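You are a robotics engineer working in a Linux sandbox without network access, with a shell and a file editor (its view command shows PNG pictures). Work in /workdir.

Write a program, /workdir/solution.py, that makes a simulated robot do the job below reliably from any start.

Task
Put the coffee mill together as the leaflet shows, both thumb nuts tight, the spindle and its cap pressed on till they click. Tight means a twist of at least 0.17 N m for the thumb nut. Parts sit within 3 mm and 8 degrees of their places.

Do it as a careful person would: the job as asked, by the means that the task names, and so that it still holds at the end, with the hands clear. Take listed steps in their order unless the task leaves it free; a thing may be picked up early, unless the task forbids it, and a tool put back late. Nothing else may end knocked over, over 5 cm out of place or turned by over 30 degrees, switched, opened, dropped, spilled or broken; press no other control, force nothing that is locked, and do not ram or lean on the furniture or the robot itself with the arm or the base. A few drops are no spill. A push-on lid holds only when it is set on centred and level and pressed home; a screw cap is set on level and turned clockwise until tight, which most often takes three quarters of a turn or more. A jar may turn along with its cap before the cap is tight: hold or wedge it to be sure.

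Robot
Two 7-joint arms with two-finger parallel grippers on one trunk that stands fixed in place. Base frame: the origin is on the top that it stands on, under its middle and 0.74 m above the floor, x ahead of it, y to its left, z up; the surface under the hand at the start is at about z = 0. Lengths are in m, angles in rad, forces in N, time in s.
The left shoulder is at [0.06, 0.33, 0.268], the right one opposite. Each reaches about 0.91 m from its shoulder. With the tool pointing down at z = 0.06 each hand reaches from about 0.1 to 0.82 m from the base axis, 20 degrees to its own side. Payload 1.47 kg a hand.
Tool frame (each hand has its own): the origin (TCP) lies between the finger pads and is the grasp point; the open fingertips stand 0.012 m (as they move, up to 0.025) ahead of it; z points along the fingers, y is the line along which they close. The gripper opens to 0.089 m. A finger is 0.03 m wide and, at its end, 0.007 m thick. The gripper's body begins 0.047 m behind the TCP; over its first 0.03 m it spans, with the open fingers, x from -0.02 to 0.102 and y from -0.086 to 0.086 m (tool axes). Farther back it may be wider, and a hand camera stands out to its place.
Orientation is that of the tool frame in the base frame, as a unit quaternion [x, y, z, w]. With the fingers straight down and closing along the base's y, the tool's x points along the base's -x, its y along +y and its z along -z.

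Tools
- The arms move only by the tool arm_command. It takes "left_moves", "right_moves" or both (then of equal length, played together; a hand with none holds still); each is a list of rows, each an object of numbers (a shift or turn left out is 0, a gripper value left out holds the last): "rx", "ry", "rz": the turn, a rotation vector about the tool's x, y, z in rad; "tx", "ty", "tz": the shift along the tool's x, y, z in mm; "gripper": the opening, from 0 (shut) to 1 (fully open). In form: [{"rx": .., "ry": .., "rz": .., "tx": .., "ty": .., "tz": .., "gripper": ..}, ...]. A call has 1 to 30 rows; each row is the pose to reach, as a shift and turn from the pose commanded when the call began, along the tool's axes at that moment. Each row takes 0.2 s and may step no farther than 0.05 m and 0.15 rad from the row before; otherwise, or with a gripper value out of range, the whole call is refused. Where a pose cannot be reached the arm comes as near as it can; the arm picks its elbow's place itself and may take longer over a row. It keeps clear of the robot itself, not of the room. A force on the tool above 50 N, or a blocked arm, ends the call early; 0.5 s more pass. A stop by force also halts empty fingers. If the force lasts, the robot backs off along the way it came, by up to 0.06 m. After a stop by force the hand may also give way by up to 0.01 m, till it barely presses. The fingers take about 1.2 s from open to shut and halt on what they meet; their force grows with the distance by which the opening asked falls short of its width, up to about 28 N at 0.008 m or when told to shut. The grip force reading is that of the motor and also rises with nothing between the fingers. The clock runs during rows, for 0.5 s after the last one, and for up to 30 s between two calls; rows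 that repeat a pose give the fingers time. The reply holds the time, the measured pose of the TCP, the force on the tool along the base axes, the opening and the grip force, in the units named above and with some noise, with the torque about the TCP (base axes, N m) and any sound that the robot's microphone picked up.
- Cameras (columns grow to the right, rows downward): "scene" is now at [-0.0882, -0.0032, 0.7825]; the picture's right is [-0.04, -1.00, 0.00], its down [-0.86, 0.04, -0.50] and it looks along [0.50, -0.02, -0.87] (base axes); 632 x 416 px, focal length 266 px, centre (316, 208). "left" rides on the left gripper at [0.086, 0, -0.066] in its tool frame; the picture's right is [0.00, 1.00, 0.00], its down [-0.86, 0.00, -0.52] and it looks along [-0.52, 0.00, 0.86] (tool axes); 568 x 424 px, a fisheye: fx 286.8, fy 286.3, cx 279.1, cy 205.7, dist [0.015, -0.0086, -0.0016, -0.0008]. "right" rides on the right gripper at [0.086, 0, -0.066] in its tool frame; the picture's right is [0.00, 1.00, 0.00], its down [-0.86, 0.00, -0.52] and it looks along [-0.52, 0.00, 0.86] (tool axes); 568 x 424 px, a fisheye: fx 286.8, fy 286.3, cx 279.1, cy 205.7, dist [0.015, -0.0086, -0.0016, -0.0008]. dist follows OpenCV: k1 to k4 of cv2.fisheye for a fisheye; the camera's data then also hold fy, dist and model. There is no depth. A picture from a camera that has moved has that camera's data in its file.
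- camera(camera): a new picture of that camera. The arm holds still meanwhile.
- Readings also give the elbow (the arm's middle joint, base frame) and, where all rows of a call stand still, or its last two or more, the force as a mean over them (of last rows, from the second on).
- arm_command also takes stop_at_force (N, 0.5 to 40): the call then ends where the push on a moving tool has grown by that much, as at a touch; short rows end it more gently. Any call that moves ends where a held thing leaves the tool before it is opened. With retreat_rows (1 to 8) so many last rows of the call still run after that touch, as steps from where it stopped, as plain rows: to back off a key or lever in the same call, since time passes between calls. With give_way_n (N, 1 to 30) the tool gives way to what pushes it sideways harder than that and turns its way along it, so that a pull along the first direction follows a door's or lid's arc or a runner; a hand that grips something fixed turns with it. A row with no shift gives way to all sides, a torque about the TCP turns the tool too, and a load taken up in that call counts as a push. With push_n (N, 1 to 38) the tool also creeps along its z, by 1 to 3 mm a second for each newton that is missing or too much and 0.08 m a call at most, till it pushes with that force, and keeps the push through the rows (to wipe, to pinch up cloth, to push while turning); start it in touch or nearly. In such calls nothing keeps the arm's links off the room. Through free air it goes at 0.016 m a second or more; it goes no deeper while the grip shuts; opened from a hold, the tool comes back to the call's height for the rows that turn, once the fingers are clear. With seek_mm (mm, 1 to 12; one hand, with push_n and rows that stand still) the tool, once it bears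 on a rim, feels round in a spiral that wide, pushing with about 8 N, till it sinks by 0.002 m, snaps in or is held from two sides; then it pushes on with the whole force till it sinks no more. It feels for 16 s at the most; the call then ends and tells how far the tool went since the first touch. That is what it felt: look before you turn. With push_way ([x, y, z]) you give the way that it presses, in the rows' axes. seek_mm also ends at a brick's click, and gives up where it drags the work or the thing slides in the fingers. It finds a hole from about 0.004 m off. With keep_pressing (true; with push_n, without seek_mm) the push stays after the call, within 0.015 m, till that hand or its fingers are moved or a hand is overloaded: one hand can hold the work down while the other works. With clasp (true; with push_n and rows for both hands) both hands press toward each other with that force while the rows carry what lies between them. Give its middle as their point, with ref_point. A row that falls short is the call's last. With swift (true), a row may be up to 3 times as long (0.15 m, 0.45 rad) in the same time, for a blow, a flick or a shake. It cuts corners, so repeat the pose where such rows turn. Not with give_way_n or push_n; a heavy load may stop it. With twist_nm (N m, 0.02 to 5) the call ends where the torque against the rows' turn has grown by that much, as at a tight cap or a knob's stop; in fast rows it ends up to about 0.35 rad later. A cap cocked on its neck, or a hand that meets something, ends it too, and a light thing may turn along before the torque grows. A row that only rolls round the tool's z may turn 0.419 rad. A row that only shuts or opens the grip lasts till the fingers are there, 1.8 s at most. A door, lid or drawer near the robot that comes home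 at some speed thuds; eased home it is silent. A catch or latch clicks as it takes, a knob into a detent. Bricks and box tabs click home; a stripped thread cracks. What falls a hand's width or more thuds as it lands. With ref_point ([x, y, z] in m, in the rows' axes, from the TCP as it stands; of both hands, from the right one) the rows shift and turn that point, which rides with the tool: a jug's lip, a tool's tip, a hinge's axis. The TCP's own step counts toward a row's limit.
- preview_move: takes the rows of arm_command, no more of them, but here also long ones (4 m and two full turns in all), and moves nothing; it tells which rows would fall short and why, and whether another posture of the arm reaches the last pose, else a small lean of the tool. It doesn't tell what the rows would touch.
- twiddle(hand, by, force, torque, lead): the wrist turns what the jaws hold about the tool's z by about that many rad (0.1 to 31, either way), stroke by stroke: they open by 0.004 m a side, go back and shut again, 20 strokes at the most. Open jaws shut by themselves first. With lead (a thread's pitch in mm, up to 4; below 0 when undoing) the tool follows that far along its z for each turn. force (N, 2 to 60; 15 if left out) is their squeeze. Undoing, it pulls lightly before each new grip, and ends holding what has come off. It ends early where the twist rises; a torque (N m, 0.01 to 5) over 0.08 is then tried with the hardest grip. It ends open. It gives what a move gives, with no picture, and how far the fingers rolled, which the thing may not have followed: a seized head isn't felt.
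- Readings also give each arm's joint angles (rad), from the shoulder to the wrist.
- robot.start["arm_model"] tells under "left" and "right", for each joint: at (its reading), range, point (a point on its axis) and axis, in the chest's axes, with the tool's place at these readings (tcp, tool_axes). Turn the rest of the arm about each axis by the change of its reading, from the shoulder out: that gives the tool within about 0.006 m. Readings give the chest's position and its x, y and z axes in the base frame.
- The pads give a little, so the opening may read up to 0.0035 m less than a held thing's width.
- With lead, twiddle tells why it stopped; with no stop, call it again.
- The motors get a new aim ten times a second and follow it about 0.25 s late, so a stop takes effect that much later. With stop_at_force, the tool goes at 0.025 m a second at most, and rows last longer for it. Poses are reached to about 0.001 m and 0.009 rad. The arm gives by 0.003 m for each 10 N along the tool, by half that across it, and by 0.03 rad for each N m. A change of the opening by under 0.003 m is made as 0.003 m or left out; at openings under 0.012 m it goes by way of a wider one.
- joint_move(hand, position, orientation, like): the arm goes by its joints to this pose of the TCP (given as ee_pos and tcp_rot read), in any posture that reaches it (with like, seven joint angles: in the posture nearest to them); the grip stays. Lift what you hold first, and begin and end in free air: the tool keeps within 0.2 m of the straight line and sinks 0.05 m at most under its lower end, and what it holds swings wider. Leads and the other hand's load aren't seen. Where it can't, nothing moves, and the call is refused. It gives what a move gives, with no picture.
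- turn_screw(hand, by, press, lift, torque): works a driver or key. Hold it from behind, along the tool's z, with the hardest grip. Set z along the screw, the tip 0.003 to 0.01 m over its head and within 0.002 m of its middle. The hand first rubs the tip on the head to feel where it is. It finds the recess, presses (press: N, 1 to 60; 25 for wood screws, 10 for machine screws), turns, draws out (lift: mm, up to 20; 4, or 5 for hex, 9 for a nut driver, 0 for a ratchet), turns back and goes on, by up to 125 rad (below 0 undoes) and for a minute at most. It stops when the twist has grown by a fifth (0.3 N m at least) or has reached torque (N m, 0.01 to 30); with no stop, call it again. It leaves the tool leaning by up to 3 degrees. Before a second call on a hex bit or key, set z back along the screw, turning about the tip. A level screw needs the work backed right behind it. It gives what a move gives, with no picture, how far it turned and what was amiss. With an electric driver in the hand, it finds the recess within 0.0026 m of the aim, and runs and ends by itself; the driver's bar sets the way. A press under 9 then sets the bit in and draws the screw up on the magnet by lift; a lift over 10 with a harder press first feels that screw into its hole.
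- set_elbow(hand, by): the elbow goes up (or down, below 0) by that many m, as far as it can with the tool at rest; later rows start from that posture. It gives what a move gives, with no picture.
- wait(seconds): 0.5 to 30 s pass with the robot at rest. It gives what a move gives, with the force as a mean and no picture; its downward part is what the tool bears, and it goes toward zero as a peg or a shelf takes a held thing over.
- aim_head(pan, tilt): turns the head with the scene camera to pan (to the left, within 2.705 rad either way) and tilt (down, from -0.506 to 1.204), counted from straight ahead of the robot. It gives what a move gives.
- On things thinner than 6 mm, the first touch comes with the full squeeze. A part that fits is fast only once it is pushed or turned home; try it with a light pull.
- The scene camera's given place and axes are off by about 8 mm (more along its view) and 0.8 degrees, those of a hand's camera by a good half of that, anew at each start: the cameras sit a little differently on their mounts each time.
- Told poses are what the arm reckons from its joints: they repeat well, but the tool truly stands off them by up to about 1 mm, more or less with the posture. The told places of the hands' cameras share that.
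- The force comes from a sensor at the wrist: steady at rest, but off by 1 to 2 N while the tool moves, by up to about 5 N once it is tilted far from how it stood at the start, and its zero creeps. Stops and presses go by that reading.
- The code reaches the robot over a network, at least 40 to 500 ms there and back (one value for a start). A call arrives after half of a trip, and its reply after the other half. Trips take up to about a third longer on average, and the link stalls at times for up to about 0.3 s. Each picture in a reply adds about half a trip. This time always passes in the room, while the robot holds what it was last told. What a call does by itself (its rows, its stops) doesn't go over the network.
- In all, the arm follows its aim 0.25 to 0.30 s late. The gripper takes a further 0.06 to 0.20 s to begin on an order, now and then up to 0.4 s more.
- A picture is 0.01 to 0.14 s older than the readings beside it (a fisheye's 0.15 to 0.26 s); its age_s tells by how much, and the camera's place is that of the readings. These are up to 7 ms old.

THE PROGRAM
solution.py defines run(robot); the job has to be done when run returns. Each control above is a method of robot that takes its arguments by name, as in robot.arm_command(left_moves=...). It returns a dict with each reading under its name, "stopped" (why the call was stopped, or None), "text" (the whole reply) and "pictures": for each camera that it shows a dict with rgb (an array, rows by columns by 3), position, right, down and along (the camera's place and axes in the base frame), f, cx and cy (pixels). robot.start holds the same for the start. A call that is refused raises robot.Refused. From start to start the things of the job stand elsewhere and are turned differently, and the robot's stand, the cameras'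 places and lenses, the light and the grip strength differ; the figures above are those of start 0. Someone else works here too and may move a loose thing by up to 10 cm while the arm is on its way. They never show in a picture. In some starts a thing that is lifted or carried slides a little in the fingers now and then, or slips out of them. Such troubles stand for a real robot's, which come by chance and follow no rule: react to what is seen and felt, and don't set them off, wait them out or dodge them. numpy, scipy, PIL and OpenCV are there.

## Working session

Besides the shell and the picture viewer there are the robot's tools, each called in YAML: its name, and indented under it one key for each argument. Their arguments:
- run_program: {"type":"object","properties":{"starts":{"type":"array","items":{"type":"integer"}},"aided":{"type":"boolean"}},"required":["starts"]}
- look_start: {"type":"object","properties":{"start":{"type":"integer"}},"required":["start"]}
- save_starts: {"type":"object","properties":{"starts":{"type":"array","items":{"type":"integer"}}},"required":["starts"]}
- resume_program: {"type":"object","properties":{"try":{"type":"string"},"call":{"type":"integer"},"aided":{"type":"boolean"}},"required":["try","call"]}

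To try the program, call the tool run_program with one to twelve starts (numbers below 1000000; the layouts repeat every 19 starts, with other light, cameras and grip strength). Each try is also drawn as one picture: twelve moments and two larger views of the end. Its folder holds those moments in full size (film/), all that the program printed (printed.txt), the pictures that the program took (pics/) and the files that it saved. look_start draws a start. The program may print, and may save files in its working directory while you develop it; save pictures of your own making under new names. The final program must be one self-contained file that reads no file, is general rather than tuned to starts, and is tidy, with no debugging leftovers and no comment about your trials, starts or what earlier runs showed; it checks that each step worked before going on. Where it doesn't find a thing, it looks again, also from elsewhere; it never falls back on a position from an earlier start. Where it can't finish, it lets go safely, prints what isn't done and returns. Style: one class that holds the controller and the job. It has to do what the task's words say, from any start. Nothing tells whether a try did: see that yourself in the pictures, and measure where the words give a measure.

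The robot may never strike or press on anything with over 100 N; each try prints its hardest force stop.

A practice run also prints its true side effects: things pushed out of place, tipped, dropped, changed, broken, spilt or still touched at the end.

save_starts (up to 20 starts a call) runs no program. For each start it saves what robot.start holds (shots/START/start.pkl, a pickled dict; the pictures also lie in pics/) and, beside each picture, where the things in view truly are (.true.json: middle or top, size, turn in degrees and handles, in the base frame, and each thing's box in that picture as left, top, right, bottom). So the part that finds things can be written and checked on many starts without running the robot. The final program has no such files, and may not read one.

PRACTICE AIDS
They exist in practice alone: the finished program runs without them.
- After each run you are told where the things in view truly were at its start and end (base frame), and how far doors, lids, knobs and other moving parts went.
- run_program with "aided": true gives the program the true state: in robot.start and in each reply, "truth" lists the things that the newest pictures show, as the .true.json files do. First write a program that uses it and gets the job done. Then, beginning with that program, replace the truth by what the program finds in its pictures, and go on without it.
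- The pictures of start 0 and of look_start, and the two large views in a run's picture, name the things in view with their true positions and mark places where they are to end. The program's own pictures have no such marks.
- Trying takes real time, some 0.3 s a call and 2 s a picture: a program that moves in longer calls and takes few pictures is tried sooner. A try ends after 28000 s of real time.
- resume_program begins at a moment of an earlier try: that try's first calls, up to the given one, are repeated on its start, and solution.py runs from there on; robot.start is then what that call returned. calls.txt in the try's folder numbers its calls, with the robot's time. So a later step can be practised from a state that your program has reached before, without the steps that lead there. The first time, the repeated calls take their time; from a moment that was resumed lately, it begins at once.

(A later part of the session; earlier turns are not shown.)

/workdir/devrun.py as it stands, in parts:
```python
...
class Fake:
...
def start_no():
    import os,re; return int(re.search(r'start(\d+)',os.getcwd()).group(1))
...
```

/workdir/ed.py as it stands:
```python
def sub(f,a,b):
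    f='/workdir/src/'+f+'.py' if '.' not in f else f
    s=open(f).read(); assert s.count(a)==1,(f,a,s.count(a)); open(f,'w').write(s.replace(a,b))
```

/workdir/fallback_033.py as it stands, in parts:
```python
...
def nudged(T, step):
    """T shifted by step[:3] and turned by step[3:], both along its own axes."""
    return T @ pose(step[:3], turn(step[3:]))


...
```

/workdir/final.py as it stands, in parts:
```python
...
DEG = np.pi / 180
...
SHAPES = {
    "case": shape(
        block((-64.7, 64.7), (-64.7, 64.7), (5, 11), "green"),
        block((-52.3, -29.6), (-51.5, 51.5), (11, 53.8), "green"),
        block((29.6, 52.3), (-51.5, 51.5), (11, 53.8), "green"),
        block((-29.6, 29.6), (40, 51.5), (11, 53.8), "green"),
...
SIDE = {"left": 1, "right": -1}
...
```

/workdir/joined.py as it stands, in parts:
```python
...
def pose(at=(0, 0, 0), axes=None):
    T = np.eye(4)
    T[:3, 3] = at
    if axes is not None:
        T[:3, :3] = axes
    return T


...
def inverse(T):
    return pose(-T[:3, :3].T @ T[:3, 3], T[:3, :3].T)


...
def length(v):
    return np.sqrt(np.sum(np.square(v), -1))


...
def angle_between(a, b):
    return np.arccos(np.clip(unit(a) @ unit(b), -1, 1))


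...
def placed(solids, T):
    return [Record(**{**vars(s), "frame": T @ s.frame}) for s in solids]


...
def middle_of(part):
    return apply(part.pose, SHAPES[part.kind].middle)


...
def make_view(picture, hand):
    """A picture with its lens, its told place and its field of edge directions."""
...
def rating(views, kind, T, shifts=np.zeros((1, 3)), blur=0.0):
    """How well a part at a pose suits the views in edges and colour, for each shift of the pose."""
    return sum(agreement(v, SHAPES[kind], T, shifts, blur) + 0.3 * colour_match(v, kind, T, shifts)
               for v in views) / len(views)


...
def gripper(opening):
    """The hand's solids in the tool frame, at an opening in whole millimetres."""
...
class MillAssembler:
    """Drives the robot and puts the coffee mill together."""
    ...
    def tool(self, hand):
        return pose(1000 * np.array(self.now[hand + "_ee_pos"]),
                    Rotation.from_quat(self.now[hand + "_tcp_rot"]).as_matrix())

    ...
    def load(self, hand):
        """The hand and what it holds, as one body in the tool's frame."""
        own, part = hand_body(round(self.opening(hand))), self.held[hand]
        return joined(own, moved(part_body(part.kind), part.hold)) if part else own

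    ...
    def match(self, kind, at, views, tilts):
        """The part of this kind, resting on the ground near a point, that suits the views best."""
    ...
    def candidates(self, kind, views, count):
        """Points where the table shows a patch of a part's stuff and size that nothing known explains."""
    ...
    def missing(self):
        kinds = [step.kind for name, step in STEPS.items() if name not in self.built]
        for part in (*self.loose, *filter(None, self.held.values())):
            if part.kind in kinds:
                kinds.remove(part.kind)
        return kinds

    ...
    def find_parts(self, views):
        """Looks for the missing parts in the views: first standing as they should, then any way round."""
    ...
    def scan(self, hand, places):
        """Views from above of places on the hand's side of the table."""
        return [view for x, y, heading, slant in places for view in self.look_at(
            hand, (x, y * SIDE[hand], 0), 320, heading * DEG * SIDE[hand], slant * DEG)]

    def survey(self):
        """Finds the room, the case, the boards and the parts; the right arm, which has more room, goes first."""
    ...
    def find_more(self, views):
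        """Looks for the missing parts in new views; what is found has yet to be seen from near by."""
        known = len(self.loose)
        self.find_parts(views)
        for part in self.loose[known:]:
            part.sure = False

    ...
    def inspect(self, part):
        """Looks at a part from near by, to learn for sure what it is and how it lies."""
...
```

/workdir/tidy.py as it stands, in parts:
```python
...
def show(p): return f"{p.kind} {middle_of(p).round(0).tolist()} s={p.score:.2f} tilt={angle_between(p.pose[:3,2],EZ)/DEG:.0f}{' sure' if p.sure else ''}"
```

```bash
cd /workdir; cat > t_faith.py <<'E'
"""Faithful offline replay of a tidy run's survey (and later scans): python t_faith.py module RUN"""
import sys,json,glob,importlib,cv2,numpy as np
S=importlib.import_module(sys.argv[1]); run=sys.argv[2]
F=[f for f in sorted(glob.glob(f'runs/{run}/pics/*.png'),key=lambda f:int(f.split('/')[-1].split('_')[0])) if '/000_' not in f]
class R: start={}; Refused=Exception
class M(S.MillAssembler):
    def nxt(s):
        f=F.pop(0); d=json.load(open(f[:-4]+'.json')); d['rgb']=cv2.imread(f)[...,::-1].copy(); h=f.split('_')[-1][:-4]
        v=S.make_view(d,h); v.n=int(f.split('/')[-1].split('_')[0])
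        if h=='scene': v.camera=v.told; return v
        v.tool=v.told@S.inverse(S.MOUNT); v.camera=v.tool@s.mount[h]; v.blinds=S.placed(S.gripper(89),v.tool); del v.blinds[1:5]; v.wood=s.wood.get(h)
        return v
    def overview(s): return s.nxt()
    def look_at(s,*a,**k): return [s.nxt()]
    def draw_in(s,h): pass
    def admit(s,parts,least):
        print('admit',least,[(p.kind,S.middle_of(p).round().tolist(),round(p.score,2)) for p in sorted(parts,key=lambda p:-p.score) if p.score>.5])
        super().admit(parts,least)
        print('loose',[(p.kind,S.middle_of(p).round().tolist(),round(p.score,2),bool(p.sure)) for p in s.loose],s.missing())
m=M(R()); m.survey(); print(m.table[:2,3],m.wood)
if len(sys.argv)>3:
    k=int(sys.argv[3]); F=[f for f in F if int(f.split('/')[-1].split('_')[0])>=k]
    m.loose=[p for p in m.loose if p.kind not in('cone','spindle','drawer')]
    for n in('drawer','spindle','cone'): m.built[n]=S.Record(kind=n,pose=S.STEPS[n].pose,home=True)
    V=[m.nxt() for _ in range(8)]; m.find_more(V)
E
python t_faith.py fallback_033 033_start82 192
```

```text
admit 0.78 [('collar', [189.0, -99.0, 9.0], 1.09), ('nut', [406.0, 109.0, 7.0], 1.05), ('ring', [437.0, 477.0, 12.0], 0.95), ('cone', [212.0, 263.0, 12.0], 0.93), ('crank', [242.0, -212.0, 12.0], 0.92), ('hopper', [189.0, 457.0, 25.0], 0.91), ('cap', [377.0, -156.0, 16.0], 0.82), ('drawer', [228.0, 185.0, 23.0], 0.81), ('spring', [363.0, 293.0, 19.0], 0.78), ('cap', [480.0, -328.0, 8.0], 0.61), ('collar', [212.0, 263.0, 9.0], 0.57), ('collar', [441.0, 477.0, 9.0], 0.57), ('cone', [446.0, 476.0, 12.0], 0.55), ('cone', [187.0, -96.0, 16.0], 0.53)]
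loose [('spindle', [460.0, 216.0, 63.0], 0.63, True), ('washer', [310.0, 301.0, 18.0], 1.07, True), ('bridge', [461.0, -149.0, 19.0], 1.15, True), ('collar', [189.0, -99.0, 9.0], 1.09, True), ('nut', [406.0, 109.0, 7.0], 1.05, True), ('ring', [437.0, 477.0, 12.0], 0.95, True), ('cone', [212.0, 263.0, 12.0], 0.93, True), ('crank', [242.0, -212.0, 12.0], 0.92, True), ('hopper', [189.0, 457.0, 25.0], 0.91, True), ('cap', [377.0, -156.0, 16.0], 0.82, True), ('drawer', [228.0, 185.0, 23.0], 0.81, False), ('spring', [363.0, 293.0, 19.0], 0.78, True)] ['nut', 'grip']
admit 0.5 [('collar', [189.0, -99.0, 9.0], 1.09), ('nut', [406.0, 109.0, 7.0], 1.05), ('ring', [437.0, 477.0, 12.0], 0.95), ('cone', [212.0, 263.0, 12.0], 0.93), ('crank', [242.0, -212.0, 12.0], 0.92), ('hopper', [189.0, 457.0, 25.0], 0.91), ('cap', [377.0, -156.0, 16.0], 0.82), ('drawer', [228.0, 185.0, 23.0], 0.81), ('spring', [363.0, 293.0, 19.0], 0.78), ('nut', [483.0, -325.0, 12.0], 0.76), ('cap', [480.0, -328.0, 8.0], 0.61), ('collar', [212.0, 263.0, 9.0], 0.57), ('collar', [441.0, 477.0, 9.0], 0.57), ('cone', [446.0, 476.0, 12.0], 0.55), ('cone', [187.0, -96.0, 16.0], 0.53)]
loose [('spindle', [460.0, 216.0, 63.0], 0.63, True), ('washer', [310.0, 301.0, 18.0], 1.07, True), ('bridge', [461.0, -149.0, 19.0], 1.15, True), ('collar', [189.0, -99.0, 9.0], 1.09, True), ('nut', [406.0, 109.0, 7.0], 1.05, True), ('ring', [437.0, 477.0, 12.0], 0.95, True), ('cone', [212.0, 263.0, 12.0], 0.93, True), ('crank', [242.0, -212.0, 12.0], 0.92, True), ('hopper', [189.0, 457.0, 25.0], 0.91, True), ('cap', [377.0, -156.0, 16.0], 0.82, True), ('drawer', [228.0, 185.0, 23.0], 0.81, False), ('spring', [363.0, 293.0, 19.0], 0.78, True), ('nut', [483.0, -325.0, 12.0], 0.76, False)] ['grip']
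[326.61376043  55.72864564] {'left': array([ 4.570742  ,  0.21380544, -0.30868435], dtype=float32), 'right': array([ 4.414927  ,  0.22399068, -0.3165791 ], dtype=float32)}
admit 0.78 [('grip', [331.0, -84.0, 25.0], 0.77)]
loose [('washer', [310.0, 301.0, 18.0], 1.07, True), ('bridge', [461.0, -149.0, 19.0], 1.15, True), ('collar', [189.0, -99.0, 9.0], 1.09, True), ('nut', [406.0, 109.0, 7.0], 1.05, True), ('ring', [437.0, 477.0, 12.0], 0.95, True), ('crank', [242.0, -212.0, 12.0], 0.92, True), ('hopper', [189.0, 457.0, 25.0], 0.91, True), ('cap', [377.0, -156.0, 16.0], 0.82, True), ('spring', [363.0, 293.0, 19.0], 0.78, True), ('nut', [483.0, -325.0, 12.0], 0.76, False)] ['grip']
admit 0.5 [('grip', [331.0, -84.0, 25.0], 0.77), ('grip', [331.0, -84.0, 25.0], 0.77), ('grip', [331.0, -84.0, 25.0], 0.76)]
loose [('washer', [310.0, 301.0, 18.0], 1.07, True), ('bridge', [461.0, -149.0, 19.0], 1.15, True), ('collar', [189.0, -99.0, 9.0], 1.09, True), ('nut', [406.0, 109.0, 7.0], 1.05, True), ('ring', [437.0, 477.0, 12.0], 0.95, True), ('crank', [242.0, -212.0, 12.0], 0.92, True), ('hopper', [189.0, 457.0, 25.0], 0.91, True), ('cap', [377.0, -156.0, 16.0], 0.82, True), ('spring', [363.0, 293.0, 19.0], 0.78, True), ('nut', [483.0, -325.0, 12.0], 0.76, False), ('grip', [331.0, -84.0, 25.0], 0.77, True)] []
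```

```bash
cd /workdir; nproc; grep -n "def make_view" -A22 src/d_vision.py; cat src/d_zcolour.py; cat runs/033_start82/pics/086_left.json; ls runs/033_start82; grep -n "ROUNDING" src/*.py
```

```text
2
6:def make_view(picture, hand):
7-    """A picture with its lens, its told place and its field of edge directions."""
8-    rgb = picture["rgb"].astype(np.float32)
9-    smooth = cv2.GaussianBlur(rgb, (0, 0), 0.7)
10-    tone = np.log(smooth + 14)
11-    gx = cv2.Scharr(tone, -1, 1, 0) / 32
12-    gy = cv2.Scharr(tone, -1, 0, 1) / 32
13-    xx, yy, xy = (gx * gx).mean(2), (gy * gy).mean(2), (gx * gy).mean(2)
14-    floor = 0.022 ** 2 + 2 * np.median(xx + yy)
15-    axes = Rotation.from_matrix(np.c_[picture["right"], picture["down"], picture["along"]])
16-    edges = np.dstack([xx - yy, 2 * xy]) / (xx + yy + floor)[..., None]
17-    return Record(hand=hand, rgb=smooth, floor=floor, fields={0: np.int16(EDGE_SCALE * edges)},
18-                  told=pose(1000 * np.asarray(picture["position"]), axes.as_matrix()),
19-                  focal=np.array([picture["f"], picture.get("fy", picture["f"])]),
20-                  centre=np.array([picture["cx"], picture["cy"]]), dist=picture.get("dist"),
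21-                  blinds=[])
22-
23-
24-def recamera(view, error):
25-    return Record(**{**vars(view), "camera": view.camera @ error})
26-
27-
28-def project(view, points):
# ---------------------------------------------------------------- colours

# Each stuff's brightness, redness and blueness against the table's wood, and how widely they stray.
COLOURS = {"table": ((0, 0, 0), (0.16, 0.04, 0.06)), "shade": ((-0.3, 0, 0), (0.12, 0.03, 0.05)),
           "blue": ((-0.1, -0.47, 0.55), (0.3, 0.09, 0.11)),
           "green": ((-0.5, -0.5, 0.0), (0.35, 0.13, 0.12)), "brass": ((0, 0.04, -0.6), (0.55, 0.1, 0.22)),
           "dark": ((-0.8, -0.15, 0.2), (0.35, 0.09, 0.11)), "steel": ((0, -0.18, 0.22), (0.55, 0.06, 0.08)),
           "brown": ((-0.6, 0.07, 0.0), (0.3, 0.08, 0.12)), "copper": ((-0.8, 0.5, -0.4), (0.6, 0.2, 0.25)),
           "wood": ((-0.35, 0.1, -0.17), (0.55, 0.05, 0.09))}


def tints(rgb):
    tone = np.log(rgb + 6)
    return np.stack([tone.mean(-1), tone[..., 0] - tone[..., 1], tone[..., 2] - tone[..., 1]], -1)


def likeness(view, stuff, pixels):
    """The odds that pixels show this stuff rather than the table or a board."""
    if stuff not in view.fields:
        tint = tints(view.rgb) - view.wood

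        def density(name):
            mean, spread = np.float32(COLOURS[name])
            return (1 + np.square((tint - mean) / spread) @ np.float32([0.2] * 3)) ** -4 / spread.prod()

        own, rivals = density(stuff), [name for name in ("table", "shade", "blue") if name != stuff]
        view.fields[stuff] = np.uint8(255 * own / (own + 6 + sum(map(density, rivals))) + 0.5)
    return sample(view.fields[stuff], pixels) / 255


@lru_cache(None)
def innards(kind):
    """Points inside a thing, away from its edges, by stuff."""
    points = {}
    for solid in SHAPES[kind].solids:
        drawn = apply(solid.frame, np.random.default_rng(0).uniform(-1, 1, (int(20 + solid.half.prod() ** 0.5), 3))
                      * solid.half)
        points.setdefault(solid.stuff, []).append(drawn[depth_in(solid, drawn) > 0.7])
    return {stuff: np.random.default_rng(0).permutation(np.concatenate(p))[:40] for stuff, p in points.items()}


def colour_match(view, kind, T, shifts):
    """How much of a thing, for each shift of its pose, shows its own colours."""
    return np.mean([likeness(view, stuff, project_shifted(view, apply(T, points), shifts)).mean(1)
                    for stuff, points in innards(kind).items()], 0)


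def rating(views, kind, T, shifts=np.zeros((1, 3)), blur=0.0):
    """How well a part at a pose suits the views in edges and colour, for each shift of the pose."""
    return sum(agreement(v, SHAPES[kind], T, shifts, blur) + 0.3 * colour_match(v, kind, T, shifts)
               for v in views) / len(views)


def attitudes(kind, tilts):
    """Turns of a part that tip its z by each of the tilts, toward all sides."""
    found = []
    for tilt in tilts:
        if not SHAPES[kind].round:
            headings = range(0, 180 if kind == "bridge" and tilt % 90 == 0 else 360, 8)
            axis = EY if kind != "drawer" and abs(tilt) < 30 else EX
            found += [turn(EZ * a * DEG) @ turn(axis * tilt * DEG) for a in headings]
        else:
            count = int(1 + min(length(SHAPES[kind].hull).max(), 60) * 0.8 * abs(np.sin(tilt * DEG)))
            found += [turn(EZ * a * 2 * np.pi / count) @ turn(EY * tilt * DEG) for a in range(count)]
    return found
{"position": [0.4254, 0.4001, 0.2841], "right": [-0.0014, -1.0, -0.0015], "down": [-0.8904, 0.0006, 0.4553], "along": [-0.4553, 0.0021, -0.8904], "f": 286.8, "cx": 279.1, "cy": 205.7, "fy": 286.3, "dist": [0.015, -0.0086, -0.0016, -0.0008], "model": "fisheye", "age_s": 0.249}calls.txt
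film
film.png
pics
printed.txt
solution.py
src/e_arm.py:14:ROUNDING = pose((0, -0.3, 1.0))
src/f_space.py:113:SURROUNDINGS = (((408, 1500), (-1500, 1500), (0, 1500)), ((-50, 500), (600, 1500), (0, 1500)),
src/h_find.py:36:        self.room = FLOOR + [moved(slab, pose(table[:3, 3])) for slab in slabs(SURROUNDINGS, margin)]
src/h_find.py:79:        self.mount[hand] = self.mount[hand] @ error @ found.error @ ROUNDING
```

```bash
cd /workdir; diff runs/033_start82/solution.py fallback_033.py && echo same; python - <<'E'
import re
s=open('t_faith.py').read()
s=s.replace("v.tool=v.told@S.inverse(S.MOUNT);","v.tool=S.nudged(v.told@S.inverse(S.MOUNT),rng.normal(size=6)*[.05,.05,.05,6e-4,6e-4,6e-4]*(SEED>0));")
s=s.replace("class R:","import os; SEED=int(os.environ.get('SEED',0)); rng=np.random.default_rng(SEED)\nclass R:")
open('t_faith.py','w').write(s)
E
for k in 1 2 3; do for j in 0 3; do (OMP_NUM_THREADS=1 OPENBLAS_NUM_THREADS=1 SEED=$((k+j)) PYTHONHASHSEED=$((k+j)) python t_faith.py fallback_033 033_start82 > /tmp/f$((k+j)).txt 2>&1 &) ; done; sleep 62; done; sleep 5; for k in 1 2 3 4 5 6; do echo == $k; grep -o "('\(ring\|grip\)', \[[^]]*\], [0-9.]*)" /tmp/f$k.txt | tr '\n' ' '; tail -1 /tmp/f$k.txt | cut -c1-40; done
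```

```text
same
== 1
('ring', [437.0, 476.0, 12.0], 0.95) ('ring', [437.0, 476.0, 12.0], 0.95) [326.41693954  55.54537739] {'left': arr
== 2
('ring', [437.0, 477.0, 12.0], 0.94) ('ring', [437.0, 477.0, 12.0], 0.94) [326.2926048  55.811167 ] {'left': array
== 3
('ring', [438.0, 479.0, 9.0], 0.59) ('ring', [-80.0, 250.0, 24.0], 0.62) ('ring', [438.0, 479.0, 9.0], 0.59) ('ring', [438.0, 479.0, 9.0], 0.59) ('ring', [437.0, 479.0, 9.0], 0.58) [327.18368623  55.60056986] {'left': arr
== 4
('ring', [437.0, 477.0, 12.0], 0.94) ('ring', [437.0, 477.0, 12.0], 0.94) [326.33263974  55.67527191] {'left': arr
== 5
('ring', [438.0, 478.0, 11.0], 0.65) ('ring', [438.0, 478.0, 11.0], 0.65) ('ring', [438.0, 478.0, 11.0], 0.65) ('ring', [437.0, 479.0, 10.0], 0.64) ('grip', [441.0, 471.0, 18.0], 0.6) ('grip', [445.0, 470.0, 20.0], 0.57) [326.3239399   55.79808649] {'left': arr
== 6
('ring', [437.0, 477.0, 12.0], 0.95) ('ring', [437.0, 477.0, 12.0], 0.95) [326.4488117  45.8076345] {'left': array
```

```bash
cd /workdir; cat /tmp/f3.txt; cat /tmp/f5.txt | tail -2; grep -n "ring" src/c_parts.py; sed -n 28,170p src/d_vision.py
```

```text
admit 0.78 [('collar', [189.0, -99.0, 9.0], 1.1), ('nut', [406.0, 109.0, 7.0], 1.04), ('cone', [212.0, 263.0, 12.0], 0.93), ('crank', [242.0, -212.0, 12.0], 0.93), ('hopper', [189.0, 457.0, 25.0], 0.91), ('cap', [377.0, -156.0, 16.0], 0.82), ('drawer', [228.0, 185.0, 22.0], 0.82), ('spring', [363.0, 293.0, 19.0], 0.79), ('cap', [480.0, -327.0, 8.0], 0.6), ('ring', [438.0, 479.0, 9.0], 0.59), ('collar', [441.0, 477.0, 9.0], 0.58), ('collar', [212.0, 263.0, 9.0], 0.57), ('cone', [187.0, -96.0, 16.0], 0.54)]
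loose [('spindle', [459.0, 216.0, 63.0], 0.62, True), ('washer', [310.0, 301.0, 18.0], 1.08, True), ('bridge', [461.0, -149.0, 19.0], 1.15, True), ('collar', [189.0, -99.0, 9.0], 1.1, True), ('nut', [406.0, 109.0, 7.0], 1.04, True), ('cone', [212.0, 263.0, 12.0], 0.93, True), ('crank', [242.0, -212.0, 12.0], 0.93, True), ('hopper', [189.0, 457.0, 25.0], 0.91, True), ('cap', [377.0, -156.0, 16.0], 0.82, True), ('drawer', [228.0, 185.0, 22.0], 0.82, False), ('spring', [363.0, 293.0, 19.0], 0.79, True)] ['ring', 'nut', 'grip']
admit 0.5 [('collar', [189.0, -99.0, 9.0], 1.1), ('nut', [406.0, 109.0, 7.0], 1.04), ('cone', [212.0, 263.0, 12.0], 0.93), ('crank', [242.0, -212.0, 12.0], 0.93), ('hopper', [189.0, 457.0, 25.0], 0.91), ('cap', [377.0, -156.0, 16.0], 0.82), ('drawer', [228.0, 185.0, 22.0], 0.82), ('spring', [363.0, 293.0, 19.0], 0.79), ('nut', [483.0, -325.0, 11.0], 0.75), ('ring', [-80.0, 250.0, 24.0], 0.62), ('cap', [480.0, -327.0, 8.0], 0.6), ('ring', [438.0, 479.0, 9.0], 0.59), ('ring', [438.0, 479.0, 9.0], 0.59), ('collar', [441.0, 477.0, 9.0], 0.58), ('ring', [437.0, 479.0, 9.0], 0.58), ('collar', [212.0, 263.0, 9.0], 0.57), ('cone', [187.0, -96.0, 16.0], 0.54)]
loose [('spindle', [459.0, 216.0, 63.0], 0.62, True), ('washer', [310.0, 301.0, 18.0], 1.08, True), ('bridge', [461.0, -149.0, 19.0], 1.15, True), ('collar', [189.0, -99.0, 9.0], 1.1, True), ('nut', [406.0, 109.0, 7.0], 1.04, True), ('cone', [212.0, 263.0, 12.0], 0.93, True), ('crank', [242.0, -212.0, 12.0], 0.93, True), ('hopper', [189.0, 457.0, 25.0], 0.91, True), ('cap', [377.0, -156.0, 16.0], 0.82, True), ('drawer', [228.0, 185.0, 22.0], 0.82, False), ('spring', [363.0, 293.0, 19.0], 0.79, True), ('nut', [483.0, -325.0, 11.0], 0.75, False), ('ring', [-80.0, 250.0, 24.0], 0.62, False)] ['grip']
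[327.18368623  55.60056986] {'left': array([ 4.5705214 ,  0.21401548, -0.30916643], dtype=float32), 'right': array([ 4.4188223 ,  0.22364593, -0.31664515], dtype=float32)}
loose [('spindle', [460.0, 216.0, 63.0], 0.63, True), ('washer', [310.0, 301.0, 18.0], 1.04, True), ('bridge', [461.0, -149.0, 19.0], 1.15, True), ('collar', [189.0, -99.0, 9.0], 1.08, True), ('nut', [406.0, 109.0, 7.0], 1.04, True), ('cone', [211.0, 263.0, 12.0], 0.95, True), ('crank', [242.0, -212.0, 12.0], 0.9, True), ('hopper', [189.0, 458.0, 25.0], 0.9, True), ('cap', [376.0, -156.0, 16.0], 0.82, True), ('drawer', [228.0, 185.0, 22.0], 0.79, False), ('spring', [363.0, 293.0, 19.0], 0.78, True), ('nut', [482.0, -325.0, 12.0], 0.76, False), ('ring', [438.0, 478.0, 11.0], 0.65, False)] ['grip']
[326.3239399   55.79808649] {'left': array([ 4.5695305 ,  0.21340227, -0.30941963], dtype=float32), 'right': array([ 4.416422  ,  0.22386122, -0.31714392], dtype=float32)}
29:    "ring": shape(tube((0, 23.8), 23.8, "steel", bore=18.7), gap=2),
30:    "spring": shape(tube((0, 21.2), 6.9, "steel", bore=4.9)),
58:STANDS = {"burr board": {"spindle": (80, 80, 8), "spring": (-5, 5, 8), "washer": (-5, -70, 16)},
70:             ("ring", (0, 0, 60.3), 169.5, 71.4), ("spring", (0, 0, 96), 169.5), ("washer", (0, 0, 117.6), 169.5),
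92:WAISTS = {"drawer": (56.3, 8, 36), "spindle": (8, 52, 100), "cone": (18.4, 18, 23.8), "ring": (47.6, 0, 23.8),
93:          "spring": (14, 0, 22), "washer": (23.6, 0, 3.6), "hopper": (60.2, 0, 50), "bridge": (24, 0, 6.8),
99:SAME_BOTH_ENDS = ("ring", "spring", "washer", "collar", "bridge")
124:            "spring": (30, 60, 90), "washer": (20, 45, 70), "hopper": (12, 90, 180), "ring": (18, 45, 90),
def project(view, points):
    c = (points - view.camera[:3, 3]) @ view.camera[:3, :3]
    radius = np.hypot(c[..., 0], c[..., 1]) + 1e-9
    angle = np.arctan2(radius, c[..., 2])
    if view.dist is None:
        spread = np.tan(np.minimum(angle, 1.4))
    else:
        spread = angle * np.polyval([*view.dist[::-1], 1], np.minimum(angle, 1.4) ** 2)
    return c[..., :2] * (spread / radius)[..., None] * view.focal + view.centre


def in_picture(view, pixels, margin=4):
    size = np.array(view.rgb.shape[1::-1])
    inside = np.all((pixels > margin) & (pixels < size - 1 - margin), -1)
    return inside if view.dist is None else inside & (length(pixels - view.centre) < 290)


def sample(image, pixels):
    """The image's values at pixels, given as rows of rows."""
    return cv2.remap(image, pixels.astype(np.float32), None, cv2.INTER_LINEAR,
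                     borderMode=cv2.BORDER_REPLICATE)


def traces(view, thing, T, others=()):
    """The thing's edges in a view: points, pixels, normals, and how the pixels move with the points."""
    eye = view.camera[:3, 3]
    points, tangents = outline(thing, apply(inverse(T), eye))
    points, tangents = apply(T, points), tangents @ T[:3, :3].T
    pixels = project(view, points)
    keep = in_picture(view, pixels) & ~hidden([*view.blinds, *others], points, eye)
    keep &= length(np.cross(tangents, unit(points - eye))) > 0.25
    points, tangents, pixels = points[keep], tangents[keep], pixels[keep]
    rates = (project(view, points[:, None] + 0.05 * np.eye(3)) - pixels[:, None]) / 0.05
    along = np.einsum("nk,nkd->nd", tangents, rates)
    normals = unit(along[:, ::-1] * [1, -1])
    return Record(points=points, pixels=pixels, normals=normals, rates=rates,
                  across=np.einsum("nkd,nd->nk", rates, normals))


def grid(reach, step):
    """Level shifts that cover a square or, with two reaches, an oblong."""
    x, y = (np.arange(-int(r / step), int(r / step) + 1) * step for r in np.broadcast_to(reach, 2))
    return np.stack(np.meshgrid(x, y, [0.0]), -1).reshape(-1, 3)


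def project_shifted(view, points, shifts):
    """The pixels of points for each shift; for a small thing, from how its middle's surroundings move."""
    middle = points.mean(0)
    if len(shifts) < 20 or length(points - middle).max() > 70:
        return project(view, points + shifts[:, None])
    probes = middle + np.r_[np.zeros((1, 3)), np.eye(3)]
    moves = project(view, probes + shifts[:, None]) - project(view, probes)
    return project(view, points) + moves[:, :1] + (points - middle) @ (moves[:, 1:] - moves[:, :1])


def agreement(view, thing, T, shifts, blur=0.0):
    """How well the thing's edges lie along those in the view, for each shift of its pose."""
    trace = traces(view, thing, T)
    if len(trace.points) < 8:
        return np.zeros(len(shifts))
    blur = round(2 * blur) / 2
    if blur not in view.fields:
        view.fields[blur] = cv2.GaussianBlur(view.fields[0], (0, 0), blur)
    x, y = trace.normals.T
    found = sample(view.fields[blur], project_shifted(view, trace.points, shifts))
    return (found[..., 0] @ (x * x - y * y) + found[..., 1] @ (2 * x * y)) / (EDGE_SCALE * len(x))


def best_match(views, thing, poses, shifts, blur):
    """The shifted pose, of all those given, that agrees best with the views."""
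    scores = np.array([sum((agreement(v, thing, T, shifts, blur) for v in views), -1e-9 * length(shifts))
                       for T in poses])
    i, k = np.unravel_index(np.argmax(scores), scores.shape)
    return shifted(poses[i], shifts[k])


def edge_peaks(view, trace, reach):
    """For each traced point, the offsets along its normal at which edges lie, and their strengths."""
    steps = np.arange(-reach - 1.5, reach + 1.6, 0.5)
    normals = trace.normals[:, None]
    lines = trace.pixels[:, None] + steps[:, None] * normals
    sideways = normals[..., ::-1] * [1, -1]
    colour = sum(sample(view.rgb, lines + k * sideways) for k in (-1.2, 0, 1.2)) / 3
    change = colour[:, 2:] - colour[:, :-2]
    size = length(change)
    before, here, after = size[:, :-2], size[:, 1:-1], size[:, 2:]
    offsets = steps[2:-2] + np.clip(0.25 * (after - before) / (2 * here - before - after + 1e-6), -0.3, 0.3)
    contrast = np.mean((change / (colour[:, 1:-1] + 14))[:, 1:-1] ** 2, -1)
    strength = contrast / (contrast + view.floor) * ((here >= before) & (here > after))
    best = np.argsort(-strength, 1)[:, :5]
    return np.take_along_axis(offsets, best, 1), np.take_along_axis(strength, best, 1) ** 2


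def sliding(by, turning=1e-4):
    """The slack of a thing that can only slide and turn on a level top."""
    return [by, by, 0.01, 1e-4, 1e-4, turning]


def fit(views, thing, T, slack, reach=(6, 3, 2), others=(), pivot=np.eye(4), lens=None):
    """Moves a thing till its edges lie on those in the views.

    slack is how far it may stray from T: three lengths and three angles along the axes of pivot, a
    frame in the thing. With lens, a like set of six, the common error of the cameras is found too.
    """
    T = prior = T @ pivot
    stiffness = 1 / np.square(np.r_[slack, [1e-6] * 6 if lens is None else lens])
    error, support, count = np.eye(4), 0.0, 0
    for span in reach:
        rows, offsets, strengths = [], [], []
        for view in views:
            view = recamera(view, error)
            trace = traces(view, thing, T @ inverse(pivot), others)
            if len(trace.points):
                pulls = [(trace.across @ F[:3, :3], apply(inverse(F), trace.points)) for F in (T, view.camera)]
                own, eye = (np.c_[a, np.cross(p, a)] for a, p in pulls)
                rows.append(np.c_[own, -eye])
                peaks = edge_peaks(view, trace, span)
                offsets.append(peaks[0])
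                strengths.append(peaks[1])
        if not rows:
            break
        J, offsets, strengths = map(np.concatenate, (rows, offsets, strengths))
        strayed = np.r_[step_between(prior, T), step_between(np.eye(4), error)]
        step = np.zeros(12)
        for width in np.geomspace(0.6 * span, max(0.2 * span, 0.55), 8):
            misses = offsets - (J @ step)[:, None]
            odds = strengths * np.exp(-0.5 * (misses / width) ** 2)
            weights = odds / (odds.sum(1, keepdims=True) + 0.15)
            trust = weights.sum(1) / (3 * width) ** 2
            H = (J.T * trust) @ J + np.diag(stiffness)
            pull = J.T @ (weights * misses).sum(1) / (3 * width) ** 2
            step += np.linalg.solve(H, pull - stiffness * (strayed + step))
        T, error = nudged(T, step[:6]), nudged(error, step[6:])
        support, count = float(odds.max(1).mean()), len(J)
    return Record(pose=T @ inverse(pivot), support=support, count=count, error=error)
```

```bash
cd /workdir; cp -r src src_bak9; cat > t_82c.py <<'E'
import sys,os,pickle
sys.argv=['x','fallback_033','033_start82']
src=open('t_faith.py').read().split("m=M(R())")[0]
exec(src)
M.find_parts=lambda s,v: setattr(s,'V',v)
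m=M(R()); m.survey(); V=m.V
cs=[c for c in m.candidates('ring',V,4)]; print(cs)
at=[c for c in cs if S.length(c-[437,477,14])<30][0]
of=S.fit
def fit(views,thing,T,slack,*a,**k):
    r=of(views,thing,T,slack,*a,**k); print('fit',len(views),T[:3,3].round(1),'->',r.pose[:3,3].round(1),round(S.angle_between(r.pose[:3,2],S.EZ)*57,1),round(r.support,2),round(S.rating(views,'ring',r.pose)[0],2)); return r
S.fit=fit
m.match('ring',at,V,(0,))
pickle.dump(({k:v for k,v in vars(m).items() if k not in('robot','V')},V),open(f'm82_{SEED}.pkl','wb'))
E
(SEED=3 OMP_NUM_THREADS=1 python t_82c.py > /tmp/a.txt 2>&1 &); SEED=5 OMP_NUM_THREADS=1 python t_82c.py; sleep 3; cat /tmp/a.txt
```

```text
[array([438.16254697, 479.84047803,  14.00664386]), array([ 186.38316598, -100.25532717,   13.99720659]), array([210.24471824, 263.75377477,  14.0019974 ]), array([126.18843309, 411.72181499,  14.00315424])]
fit 3 [438.2 479.8   0. ] -> [439.  479.6  -1.2] 8.8 0.45 0.98
[array([440.06868786, 479.36562305,  14.0056907 ]), array([ 186.85810191, -100.10689492,   13.99710911]), array([211.61814144, 263.84219551,  14.0011955 ]), array([123.92738164, 412.02563131,  14.00191019])]
fit 3 [437.6 479.4   0. ] -> [438.3 480.5  -2.9] 9.3 0.51 1.02
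```

```bash
cd /workdir; python - <<'E'
from ed import sub
sub('i_parts','''            play = 0.05 if np.ptp(under) else 0.085 if kind == "crank" else 0.3
            level = tilt < play and abs(hull[:, 2].min() - under.max()) < 4.5
''','''            play, sunk = (0.05, 4.5) if np.ptp(under) else (0.085 if kind == "crank" else 0.3, 9)
            level = tilt < play and -sunk < hull[:, 2].min() - under.max() < 4.5
''')
sub('j_search','''    def scan(self, hand, places):
        """Views from above of places on the hand's side of the table."""
        return [view for x, y, heading, slant in places for view in self.look_at(
            hand, (x, y * SIDE[hand], 0), 320, heading * DEG * SIDE[hand], slant * DEG)]
''','''    def scan(self, hand, places, turned=0):
        """Views from above of places on the hand's side of the table."""
        return [view for x, y, heading, slant in places for view in self.look_at(
            hand, (x, y * SIDE[hand], 0), 320, (heading + turned) * DEG * SIDE[hand], slant * DEG)]
''')
sub('j_search','''        """The loose part for a step; one that is missing is sought where it last was, then everywhere."""
''','''        """The loose part for a step.

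        One that is missing is sought where it last was, then everywhere, each time from other sides.
        Last, the parts that were seen least clearly are looked at, as it may have been taken for one of them.
        """
''')
sub('j_search','''self.scan(hand, places)]''','''self.scan(hand, places, 95 * self.vain_searches[kind])]''')
sub('j_search','''            self.vain_searches[kind] += 1
''','''            self.vain_searches[kind] += 1
            for part in sorted(self.loose, key=lambda p: p.score)[:2]:
                self.inspect(part)
''')
sub('j_search','''        alike = {kind for kind in self.missing() if SHAPES[kind].solids[0].stuff == SHAPES[part.kind].solids[0].stuff}
''','''        stuff = SHAPES[part.kind].solids[0].stuff
        alike = {kind for kind in self.missing() if SHAPES[kind].solids[0].stuff == stuff or self.vain_searches[kind]}
''')
E
python build.py; cat > t_82d.py <<'E'
from tidy import *
for s in (3,5):
    import fallback_033
    st,V=pickle.load(open(f'm82_{s}.pkl','rb')); m=MillAssembler(Fake({})); vars(m).update(st); m.find_parts(V); print([show(p) for p in m.loose])
E
python t_82d.py; cat dev_full.py
```

```text
2359 lines; prints: 2
  known [('drawer', 0.82, 6), ('nut', 0.75, 52)] missing ['grip']
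['spindle [459.0, 216.0, 63.0] s=0.62 tilt=0 sure', 'washer [310.0, 301.0, 18.0] s=1.08 tilt=0 sure', 'bridge [461.0, -149.0, 19.0] s=1.15 tilt=0 sure', 'collar [189.0, -99.0, 9.0] s=1.10 tilt=0 sure', 'nut [406.0, 109.0, 7.0] s=1.04 tilt=0 sure', 'ring [437.0, 476.0, 12.0] s=0.96 tilt=0 sure', 'cone [212.0, 263.0, 12.0] s=0.93 tilt=0 sure', 'crank [242.0, -212.0, 12.0] s=0.93 tilt=0 sure', 'hopper [189.0, 457.0, 25.0] s=0.91 tilt=0 sure', 'cap [377.0, -156.0, 16.0] s=0.82 tilt=0 sure', 'drawer [228.0, 185.0, 22.0] s=0.82 tilt=6', 'spring [363.0, 293.0, 19.0] s=0.79 tilt=0 sure', 'nut [483.0, -325.0, 11.0] s=0.75 tilt=52']
  known [('drawer', 0.79, 6), ('nut', 0.76, 52)] missing ['grip']
['spindle [460.0, 216.0, 63.0] s=0.63 tilt=0 sure', 'washer [310.0, 301.0, 18.0] s=1.04 tilt=0 sure', 'bridge [461.0, -149.0, 19.0] s=1.15 tilt=0 sure', 'collar [189.0, -99.0, 9.0] s=1.08 tilt=0 sure', 'nut [406.0, 109.0, 7.0] s=1.04 tilt=0 sure', 'cone [211.0, 263.0, 12.0] s=0.95 tilt=0 sure', 'ring [437.0, 477.0, 12.0] s=0.92 tilt=0 sure', 'crank [242.0, -212.0, 12.0] s=0.90 tilt=0 sure', 'hopper [189.0, 458.0, 25.0] s=0.90 tilt=0 sure', 'cap [376.0, -156.0, 16.0] s=0.82 tilt=0 sure', 'drawer [228.0, 185.0, 22.0] s=0.79 tilt=6', 'spring [363.0, 293.0, 19.0] s=0.78 tilt=0 sure', 'nut [482.0, -325.0, 12.0] s=0.76 tilt=52']
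import os; os.environ['OPENBLAS_NUM_THREADS']='1'
import sys; sys.path.insert(0,'/workdir')
from devrun import *
import contextlib
RESUME=None
STOP=None
DROPS=None
class Stop(Exception): pass
def run(robot):
    rec=Rec(robot); m=rec.m=MillAssembler(rec); t0=time.process_time(); last='ended'
    work=MillAssembler.work_on
    def hooked(self,name):
        if not self.unseen and name!=rec.tag and not any(self.held.values()):
            rec.tag=name; checkpoint(m,rec,name)
            if name==STOP: raise Stop()
        work(self,name)
    MillAssembler.work_on=hooked
    take=MillAssembler.take; rng=np.random.default_rng(start_no()); todo=list(DROPS or (rng.choice(list(STEPS),3,replace=False) if 100<=start_no()<200 else []))
    def dropping(self,part,plan,step):
        take(self,part,plan,step)
        if step in todo:
            todo.remove(step); hand=plan.hand; held=self.held[hand]
            self.lift(hand,rng.uniform(30,90)); self.glide(hand,self.tool(hand)@spin(EY*rng.choice([-1,1])*rng.uniform(10,30)*DEG))
            self.held[hand]=None; self.last_seen[held.kind]=self.tool(hand)@held.hold; self.set_fingers(hand,held.grip.width+12)
            raise Trouble('TEST DROP of the '+held.kind)
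    MillAssembler.take=dropping
    insp=MillAssembler.inspect
    def inspecting(self,part):
        insp(self,part)
        for t in getattr(rec,'latest',[]):
            if NAMES.get(t['name'])==part.kind: print('    TRUE',part.kind,t['centre'],'tilt',t['tilt'],'| believed',[middle_of(p).round(1).tolist() for p in self.loose if p.kind==part.kind])
    MillAssembler.inspect=inspecting
    with contextlib.redirect_stdout(rec.log):
      try:
        if RESUME: restore(m,'/workdir/runs/'+RESUME)
        else: rec.tag='survey'
        m.assemble()
      except Stop: last='stopped'
      except Exception as e: print(traceback.format_exc()); last=f'FAILED at {rec.tag}: {e!r}'
    rec.log.flush()
    text=open('log.txt').read()
    print(last,'todo',m.to_do()[:1],'cpu',round(time.process_time()-t0),'troubles',text.count('Trouble at'),'pokes',text.count('  poke'),'pops',text.count('pop'),'thuds',text.count('thud'))
    rec.save()
```

```bash
cd /workdir; python - <<'E'
s=open('dev_full.py').read()
s=s.replace("    with contextlib.redirect_stdout","""    sv=MillAssembler.survey
    real,ph,stop={82:('drawer','hopper','spindle'),76:('cone','grip','ring')}[start_no()]
    globals()['STOP']=stop
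    def surveying(self):
        sv(self)
        self.loose=[p for p in self.loose if p.kind!=ph]
        for p in self.loose:
            if p.kind==real: p.kind,p.score,p.sure=ph,0.6,False
    MillAssembler.survey=surveying
    with contextlib.redirect_stdout""")
open('solution.py','w').write(s)
E
```

```text
(no output)
```

run_program:
  starts: [82,76]
  aided: true

```text
start 82: the program ran to its end; ended at 559 s after 221 calls; force stops 0; side effects: none; picture: runs/035_start82/film.png
truly, at the start (base frame, m): coffee mill case middle [0.283, 0.023, 0.072], turned -83.0 degrees; grounds box middle [0.228, 0.184, 0.023], turned -104.0 degrees; cone burr middle [0.212, 0.262, 0.012], turned 163.0 degrees; ring burr middle [0.437, 0.477, 0.012], turned 177.0 degrees; burr spring middle [0.363, 0.292, 0.019], turned -169.0 degrees; thrust washer middle [0.31, 0.3, 0.018], turned -90.0 degrees; copper hopper middle [0.189, 0.456, 0.025], turned 170.0 degrees; bridge bar middle [0.46, -0.15, 0.02], turned -90.0 degrees; grind collar middle [0.189, -0.1, 0.009], turned 91.0 degrees; crank arm middle [0.242, -0.213, 0.013], turned 112.0 degrees; crank grip middle [0.33, -0.085, 0.026], turned 20.0 degrees; mill spindle middle [0.46, 0.215, 0.063], turned -90.0 degrees; thumb nut middle [0.481, -0.327, 0.011], turned -154.0 degrees; thumb nut middle [0.406, 0.108, 0.007], turned -5.0 degrees; spindle cap middle [0.376, -0.157, 0.016], turned 103.0 degrees; blue burr board middle [0.38, 0.295, 0.017], turned -90.0 degrees
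truly, at the end (base frame, m): coffee mill case middle [0.283, 0.023, 0.072], turned -83.0 degrees; grounds box middle [0.263, 0.02, 0.031], turned -84.0 degrees; cone burr middle [0.212, 0.262, 0.012], turned 163.0 degrees; ring burr middle [0.437, 0.477, 0.012], turned 177.0 degrees; burr spring middle [0.363, 0.292, 0.019], turned -169.0 degrees; thrust washer middle [0.31, 0.3, 0.018], turned -90.0 degrees; copper hopper middle [0.189, 0.456, 0.025], turned 170.0 degrees; grind collar middle [0.189, -0.1, 0.009], turned 91.0 degrees; crank arm middle [0.242, -0.213, 0.013], turned 112.0 degrees; crank grip middle [0.33, -0.085, 0.026], turned 20.0 degrees; mill spindle middle [0.46, 0.215, 0.063], turned -90.0 degrees; thumb nut middle [0.406, 0.108, 0.007], turned -5.0 degrees; spindle cap middle [0.376, -0.157, 0.016], turned 103.0 degrees; blue crank board middle [0.38, -0.195, 0.01], turned -90.0 degrees; blue burr board middle [0.38, 0.295, 0.017], turned -90.0 degrees; coffee mill leaflet middle [0.621, 0.089, 0.133], turned -90.0 degrees
stopped todo ['spindle'] cpu 175 troubles 2 pokes 0 pops 0 thuds 0

start 76: the program ran to its end; ended at 497 s after 245 calls; force stops 0; side effects: none; picture: runs/035_start76/film.png
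truly, at the start (base frame, m): coffee mill case middle [0.284, -0.033, 0.072], turned -100.0 degrees; grounds box middle [0.286, 0.11, 0.027], turned -116.0 degrees; cone burr middle [0.441, 0.22, 0.02], turned 150.0 degrees; ring burr middle [0.452, 0.311, 0.02], turned 108.0 degrees; burr spring middle [0.394, 0.229, 0.019], turned -29.0 degrees; thrust washer middle [0.31, 0.2, 0.018], turned -90.0 degrees; copper hopper middle [0.18, 0.239, 0.025], turned -135.0 degrees; bridge bar middle [0.46, -0.25, 0.02], turned -90.0 degrees; grind collar middle [0.461, -0.463, 0.009], turned 127.0 degrees; crank arm middle [0.47, -0.373, 0.021], turned 89.0 degrees; crank grip middle [0.224, -0.293, 0.018], turned 90.0 degrees; mill spindle middle [0.46, 0.115, 0.063], turned -90.0 degrees; thumb nut middle [0.632, -0.347, 0.007], turned 39.0 degrees; thumb nut middle [0.35, -0.366, 0.015], turned 177.0 degrees; spindle cap middle [0.358, -0.281, 0.016], turned -89.0 degrees; blue crank board middle [0.38, -0.295, 0.01], turned -90.0 degrees
truly, at the end (base frame, m): coffee mill case middle [0.284, -0.033, 0.072], turned -100.0 degrees; grounds box middle [0.264, -0.03, 0.031], turned -100.0 degrees; cone burr middle [0.284, -0.033, 0.084], turned 35.0 degrees; ring burr middle [0.452, 0.311, 0.02], turned 108.0 degrees; burr spring middle [0.394, 0.229, 0.019], turned -29.0 degrees; thrust washer middle [0.31, 0.2, 0.018], turned -90.0 degrees; copper hopper middle [0.18, 0.239, 0.025], turned -135.0 degrees; bridge bar middle [0.46, -0.25, 0.02], turned -90.0 degrees; grind collar middle [0.461, -0.463, 0.009], turned 127.0 degrees; crank arm middle [0.47, -0.373, 0.021], turned 89.0 degrees; crank grip middle [0.224, -0.293, 0.018], turned 90.0 degrees; mill spindle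 middle [0.284, -0.033, 0.115], turned 125.0 degrees; thumb nut middle [0.632, -0.347, 0.007], turned 39.0 degrees; thumb nut middle [0.35, -0.366, 0.015], turned 177.0 degrees; spindle cap middle [0.358, -0.281, 0.016], turned -89.0 degrees; blue burr board middle [0.38, 0.195, 0.017], turned -90.0 degrees
stopped todo ['ring'] cpu 74 troubles 1 pokes 6 pops 0 thuds 0
```

```bash
cd /workdir; for s in 82 76; do grep -v "^[0-9]* t=\|camera\|room\|opening" runs/035_start$s/log.txt | cut -c1-330 | head -40; echo; done
```

```text
  known [('drawer', 0.82, 6), ('nut', 0.74, 52)] missing []
--- checkpoint drawer after call 66 t 130.3
  known [('hopper', 0.6, 6), ('nut', 0.74, 52)] missing ['drawer']
  known [('hopper', 0.6, 6), ('nut', 0.74, 52)] missing ['drawer']
  inspected [('hopper', 0.09, 0), ('drawer', 0.79, 6), ('drawer', 0.79, 6), ('hopper', 0.23, 0), ('hopper', 0.36, 90)]
    TRUE hopper [0.189, 0.456, 0.025] tilt 0 | believed []
  inspected [('spindle', 0.61, 0), ('spindle', 0.76, 0), ('spindle', 0.64, 0), ('spindle', 0.6, 0), ('spindle', 0.52, 90)]
    TRUE spindle [0.46, 0.215, 0.063] tilt 0 | believed [[460.1, 215.9, 62.8]]
Trouble at 371 s, with the drawer: the drawer was not found.
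  plan drawer | drawer drawer right 0 26.083333333333336 1.1
  located drawer [-0.07 -0.01  0.05] -0.02 0.79
Trouble at 393 s, with the drawer: the drawer is no longer where it was.
  again washer 1.13
  again bridge False
  again collar False
  again nut 1.02
  again ring False
  again crank False
  again cone 0.98
  again cap False
  again grip False
  again spring 0.87
  again nut False
  again spindle False
  known [('nut', 0.74, 52)] missing []
  inspected [('drawer', 0.82, 0), ('drawer', 0.82, 0), ('drawer', 0.82, 0)]
    TRUE drawer [0.159, 0.183, 0.019] tilt 0 | believed [[159.6, 183.0, 19.0]]
  plan drawer | drawer None right 19 22.583333333333336 2.0
  located drawer [-1.73 -0.49 -0.  ] 0.9 0.82
    TRUE hold drawer [ 1.02 -0.4  -0.32] tilt 0 0.3 
  inspected [('drawer', 0.84, 0), ('drawer', 0.84, 0), ('drawer', 0.84, 0)]
    TRUE drawer [0.326, -0.457, 0.019] tilt 0 | believed [[326.0, -456.0, 19.0]]
  plan drawer | drawer drawer right 0 26.083333333333336 1.1
  located drawer [-0.26 -0.65 -0.  ] 0.95 0.84
    TRUE hold drawer [0.76 0.14 0.04] tilt 0 0.4 
    TRUE hold drawer [ 0.57 -0.37  0.39] tilt 2 1.5 
  case [ 1.23 -0.22 -0.  ] 0.62
  in hand [-0.31 -0.2   0.01  0.02  0.  ] [-0.4  -0.21 -0.03  0.08  0.  ] 0.01 0.0
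  in -0.0 0 0 -0.6 [-1.92 -1.79  3.1 ]
  pushed 0.8 [-1.6  0.8  0. ]

  known [] missing []
--- checkpoint drawer after call 69 t 134.7
  plan drawer | drawer drawer left 0 26.083333333333336 0.8
  located drawer [-0.69 -0.92 -0.  ] 0.89 0.87
    TRUE hold drawer [ 0.11 -0.32  0.05] tilt 0 0.2 
    TRUE hold drawer [ 0.86 -0.35 -0.53] tilt 2 1.5 
  case [ 0.45 -0.1   0.03] 0.53
  in hand [-0.4  -0.2  -0.3   0.06  0.  ] [-1.2  -0.3  -0.77  0.64 -0.  ] -0.02 -0.02
  in 0.1 0 0 -0.3 [-0.13 -0.43  0.6 ]
  pushed 0.4 [-0.7  0.4  0.5]
--- checkpoint spindle after call 97 t 218.7
  plan spindle | spindle spindle left 0 81.5 0.4
  located spindle [ 1.07 -1.03  0.  ] 0.79 0.67
    TRUE hold spindle [ 1.83 -0.41 -0.35] tilt 0 0.1 
    TRUE hold spindle [ 0.72 -0.33  0.05] tilt 0 0.1 
  case [-0.68 -0.39 -0.07] 0.54
  in hand [ 0.18 -0.15  0.12 -0.12  0.  ] [ 0.4  -0.21 -2.03 -0.69  0.  ] 0.02 -0.01
  poke [0. 0.] [0.45 0.13] 10.7 [-0.  -0.  -0.1] False
  socket False [ 0.55  4.52 -0.19] [-0.2 -0.1  0. ]
  poke [-0.6  0. ] [-0.18  0.25] 10.6 [ 0.31 -0.52  0.2 ] False
  socket False [ 0.64  4.03 -0.11] [ 0.  -0.3 -0.1]
  poke [-0.8 -0.4] [ 0.06 -1.12] 10.9 [0.24 0.33 0.3 ] False
  socket False [ 0.01  4.19 -0.39] [-0.1  0.  -0.2]
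  poke [-1.2  0.2] [-0.3  -0.37] 10.8 [-0.21  0.09 -0.2 ] False
  socket False [ 0.1   4.34 -0.4 ] [ 0.1 -0.1 -0.3]
  poke [ 1.2 -0.2] [ 0.75 -0.54] 1.2 [-0.15 -0.13  0.7 ] False
  pressed 18 True [-0.3  2.7 -0.1] 0
  seated [ 0.02 -0.22 -0.06  0.1   0.  ] 0.47 119
--- checkpoint cone after call 141 t 283.4
  known [('grip', 0.6, 0)] missing ['cone']
  known [('grip', 0.6, 0)] missing ['cone']
  inspected [('grip', 0.06, 0), ('cone', 0.81, 0), ('cone', 0.39, 41), ('grip', 0.13, 0), ('grip', 0.2, 93)]
    TRUE grip [0.224, -0.293, 0.018] tilt 0 | believed []
  inspected [('spring', 0.89, 0), ('spring', 0.21, 0), ('spring', 0.89, 0), ('spring', 0.63, 21)]
    TRUE spring [0.394, 0.229, 0.019] tilt 0 | believed [[393.4, 228.7, 18.6]]
Trouble at 447 s, with the cone: the cone was not found.
  plan cone | cone cone left 14 20.900000000000002 2.1
  located cone [-0.35  0.33 -0.  ] 0.91 0.81
    TRUE hold cone [ 0.08  0.11 -0.19] tilt 0 0.2 
    TRUE hold cone [ 0.72  0.43 -0.14] tilt 1 0.4 
```

```bash
cd /workdir; python build.py && cp final.py solution.py && cp final.py cand_036.py && python -c "import solution" && grep -n "print(\|open(\|truth" solution.py
```

```text
2359 lines; prints: 2
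2346:                print(f"Trouble at {self.now['time_s']:.0f} s, with the {name}: {trouble}.")
2355:        print("Not done: " + ", ".join(undone) + "." if undone else "The coffee mill is put together.")
```

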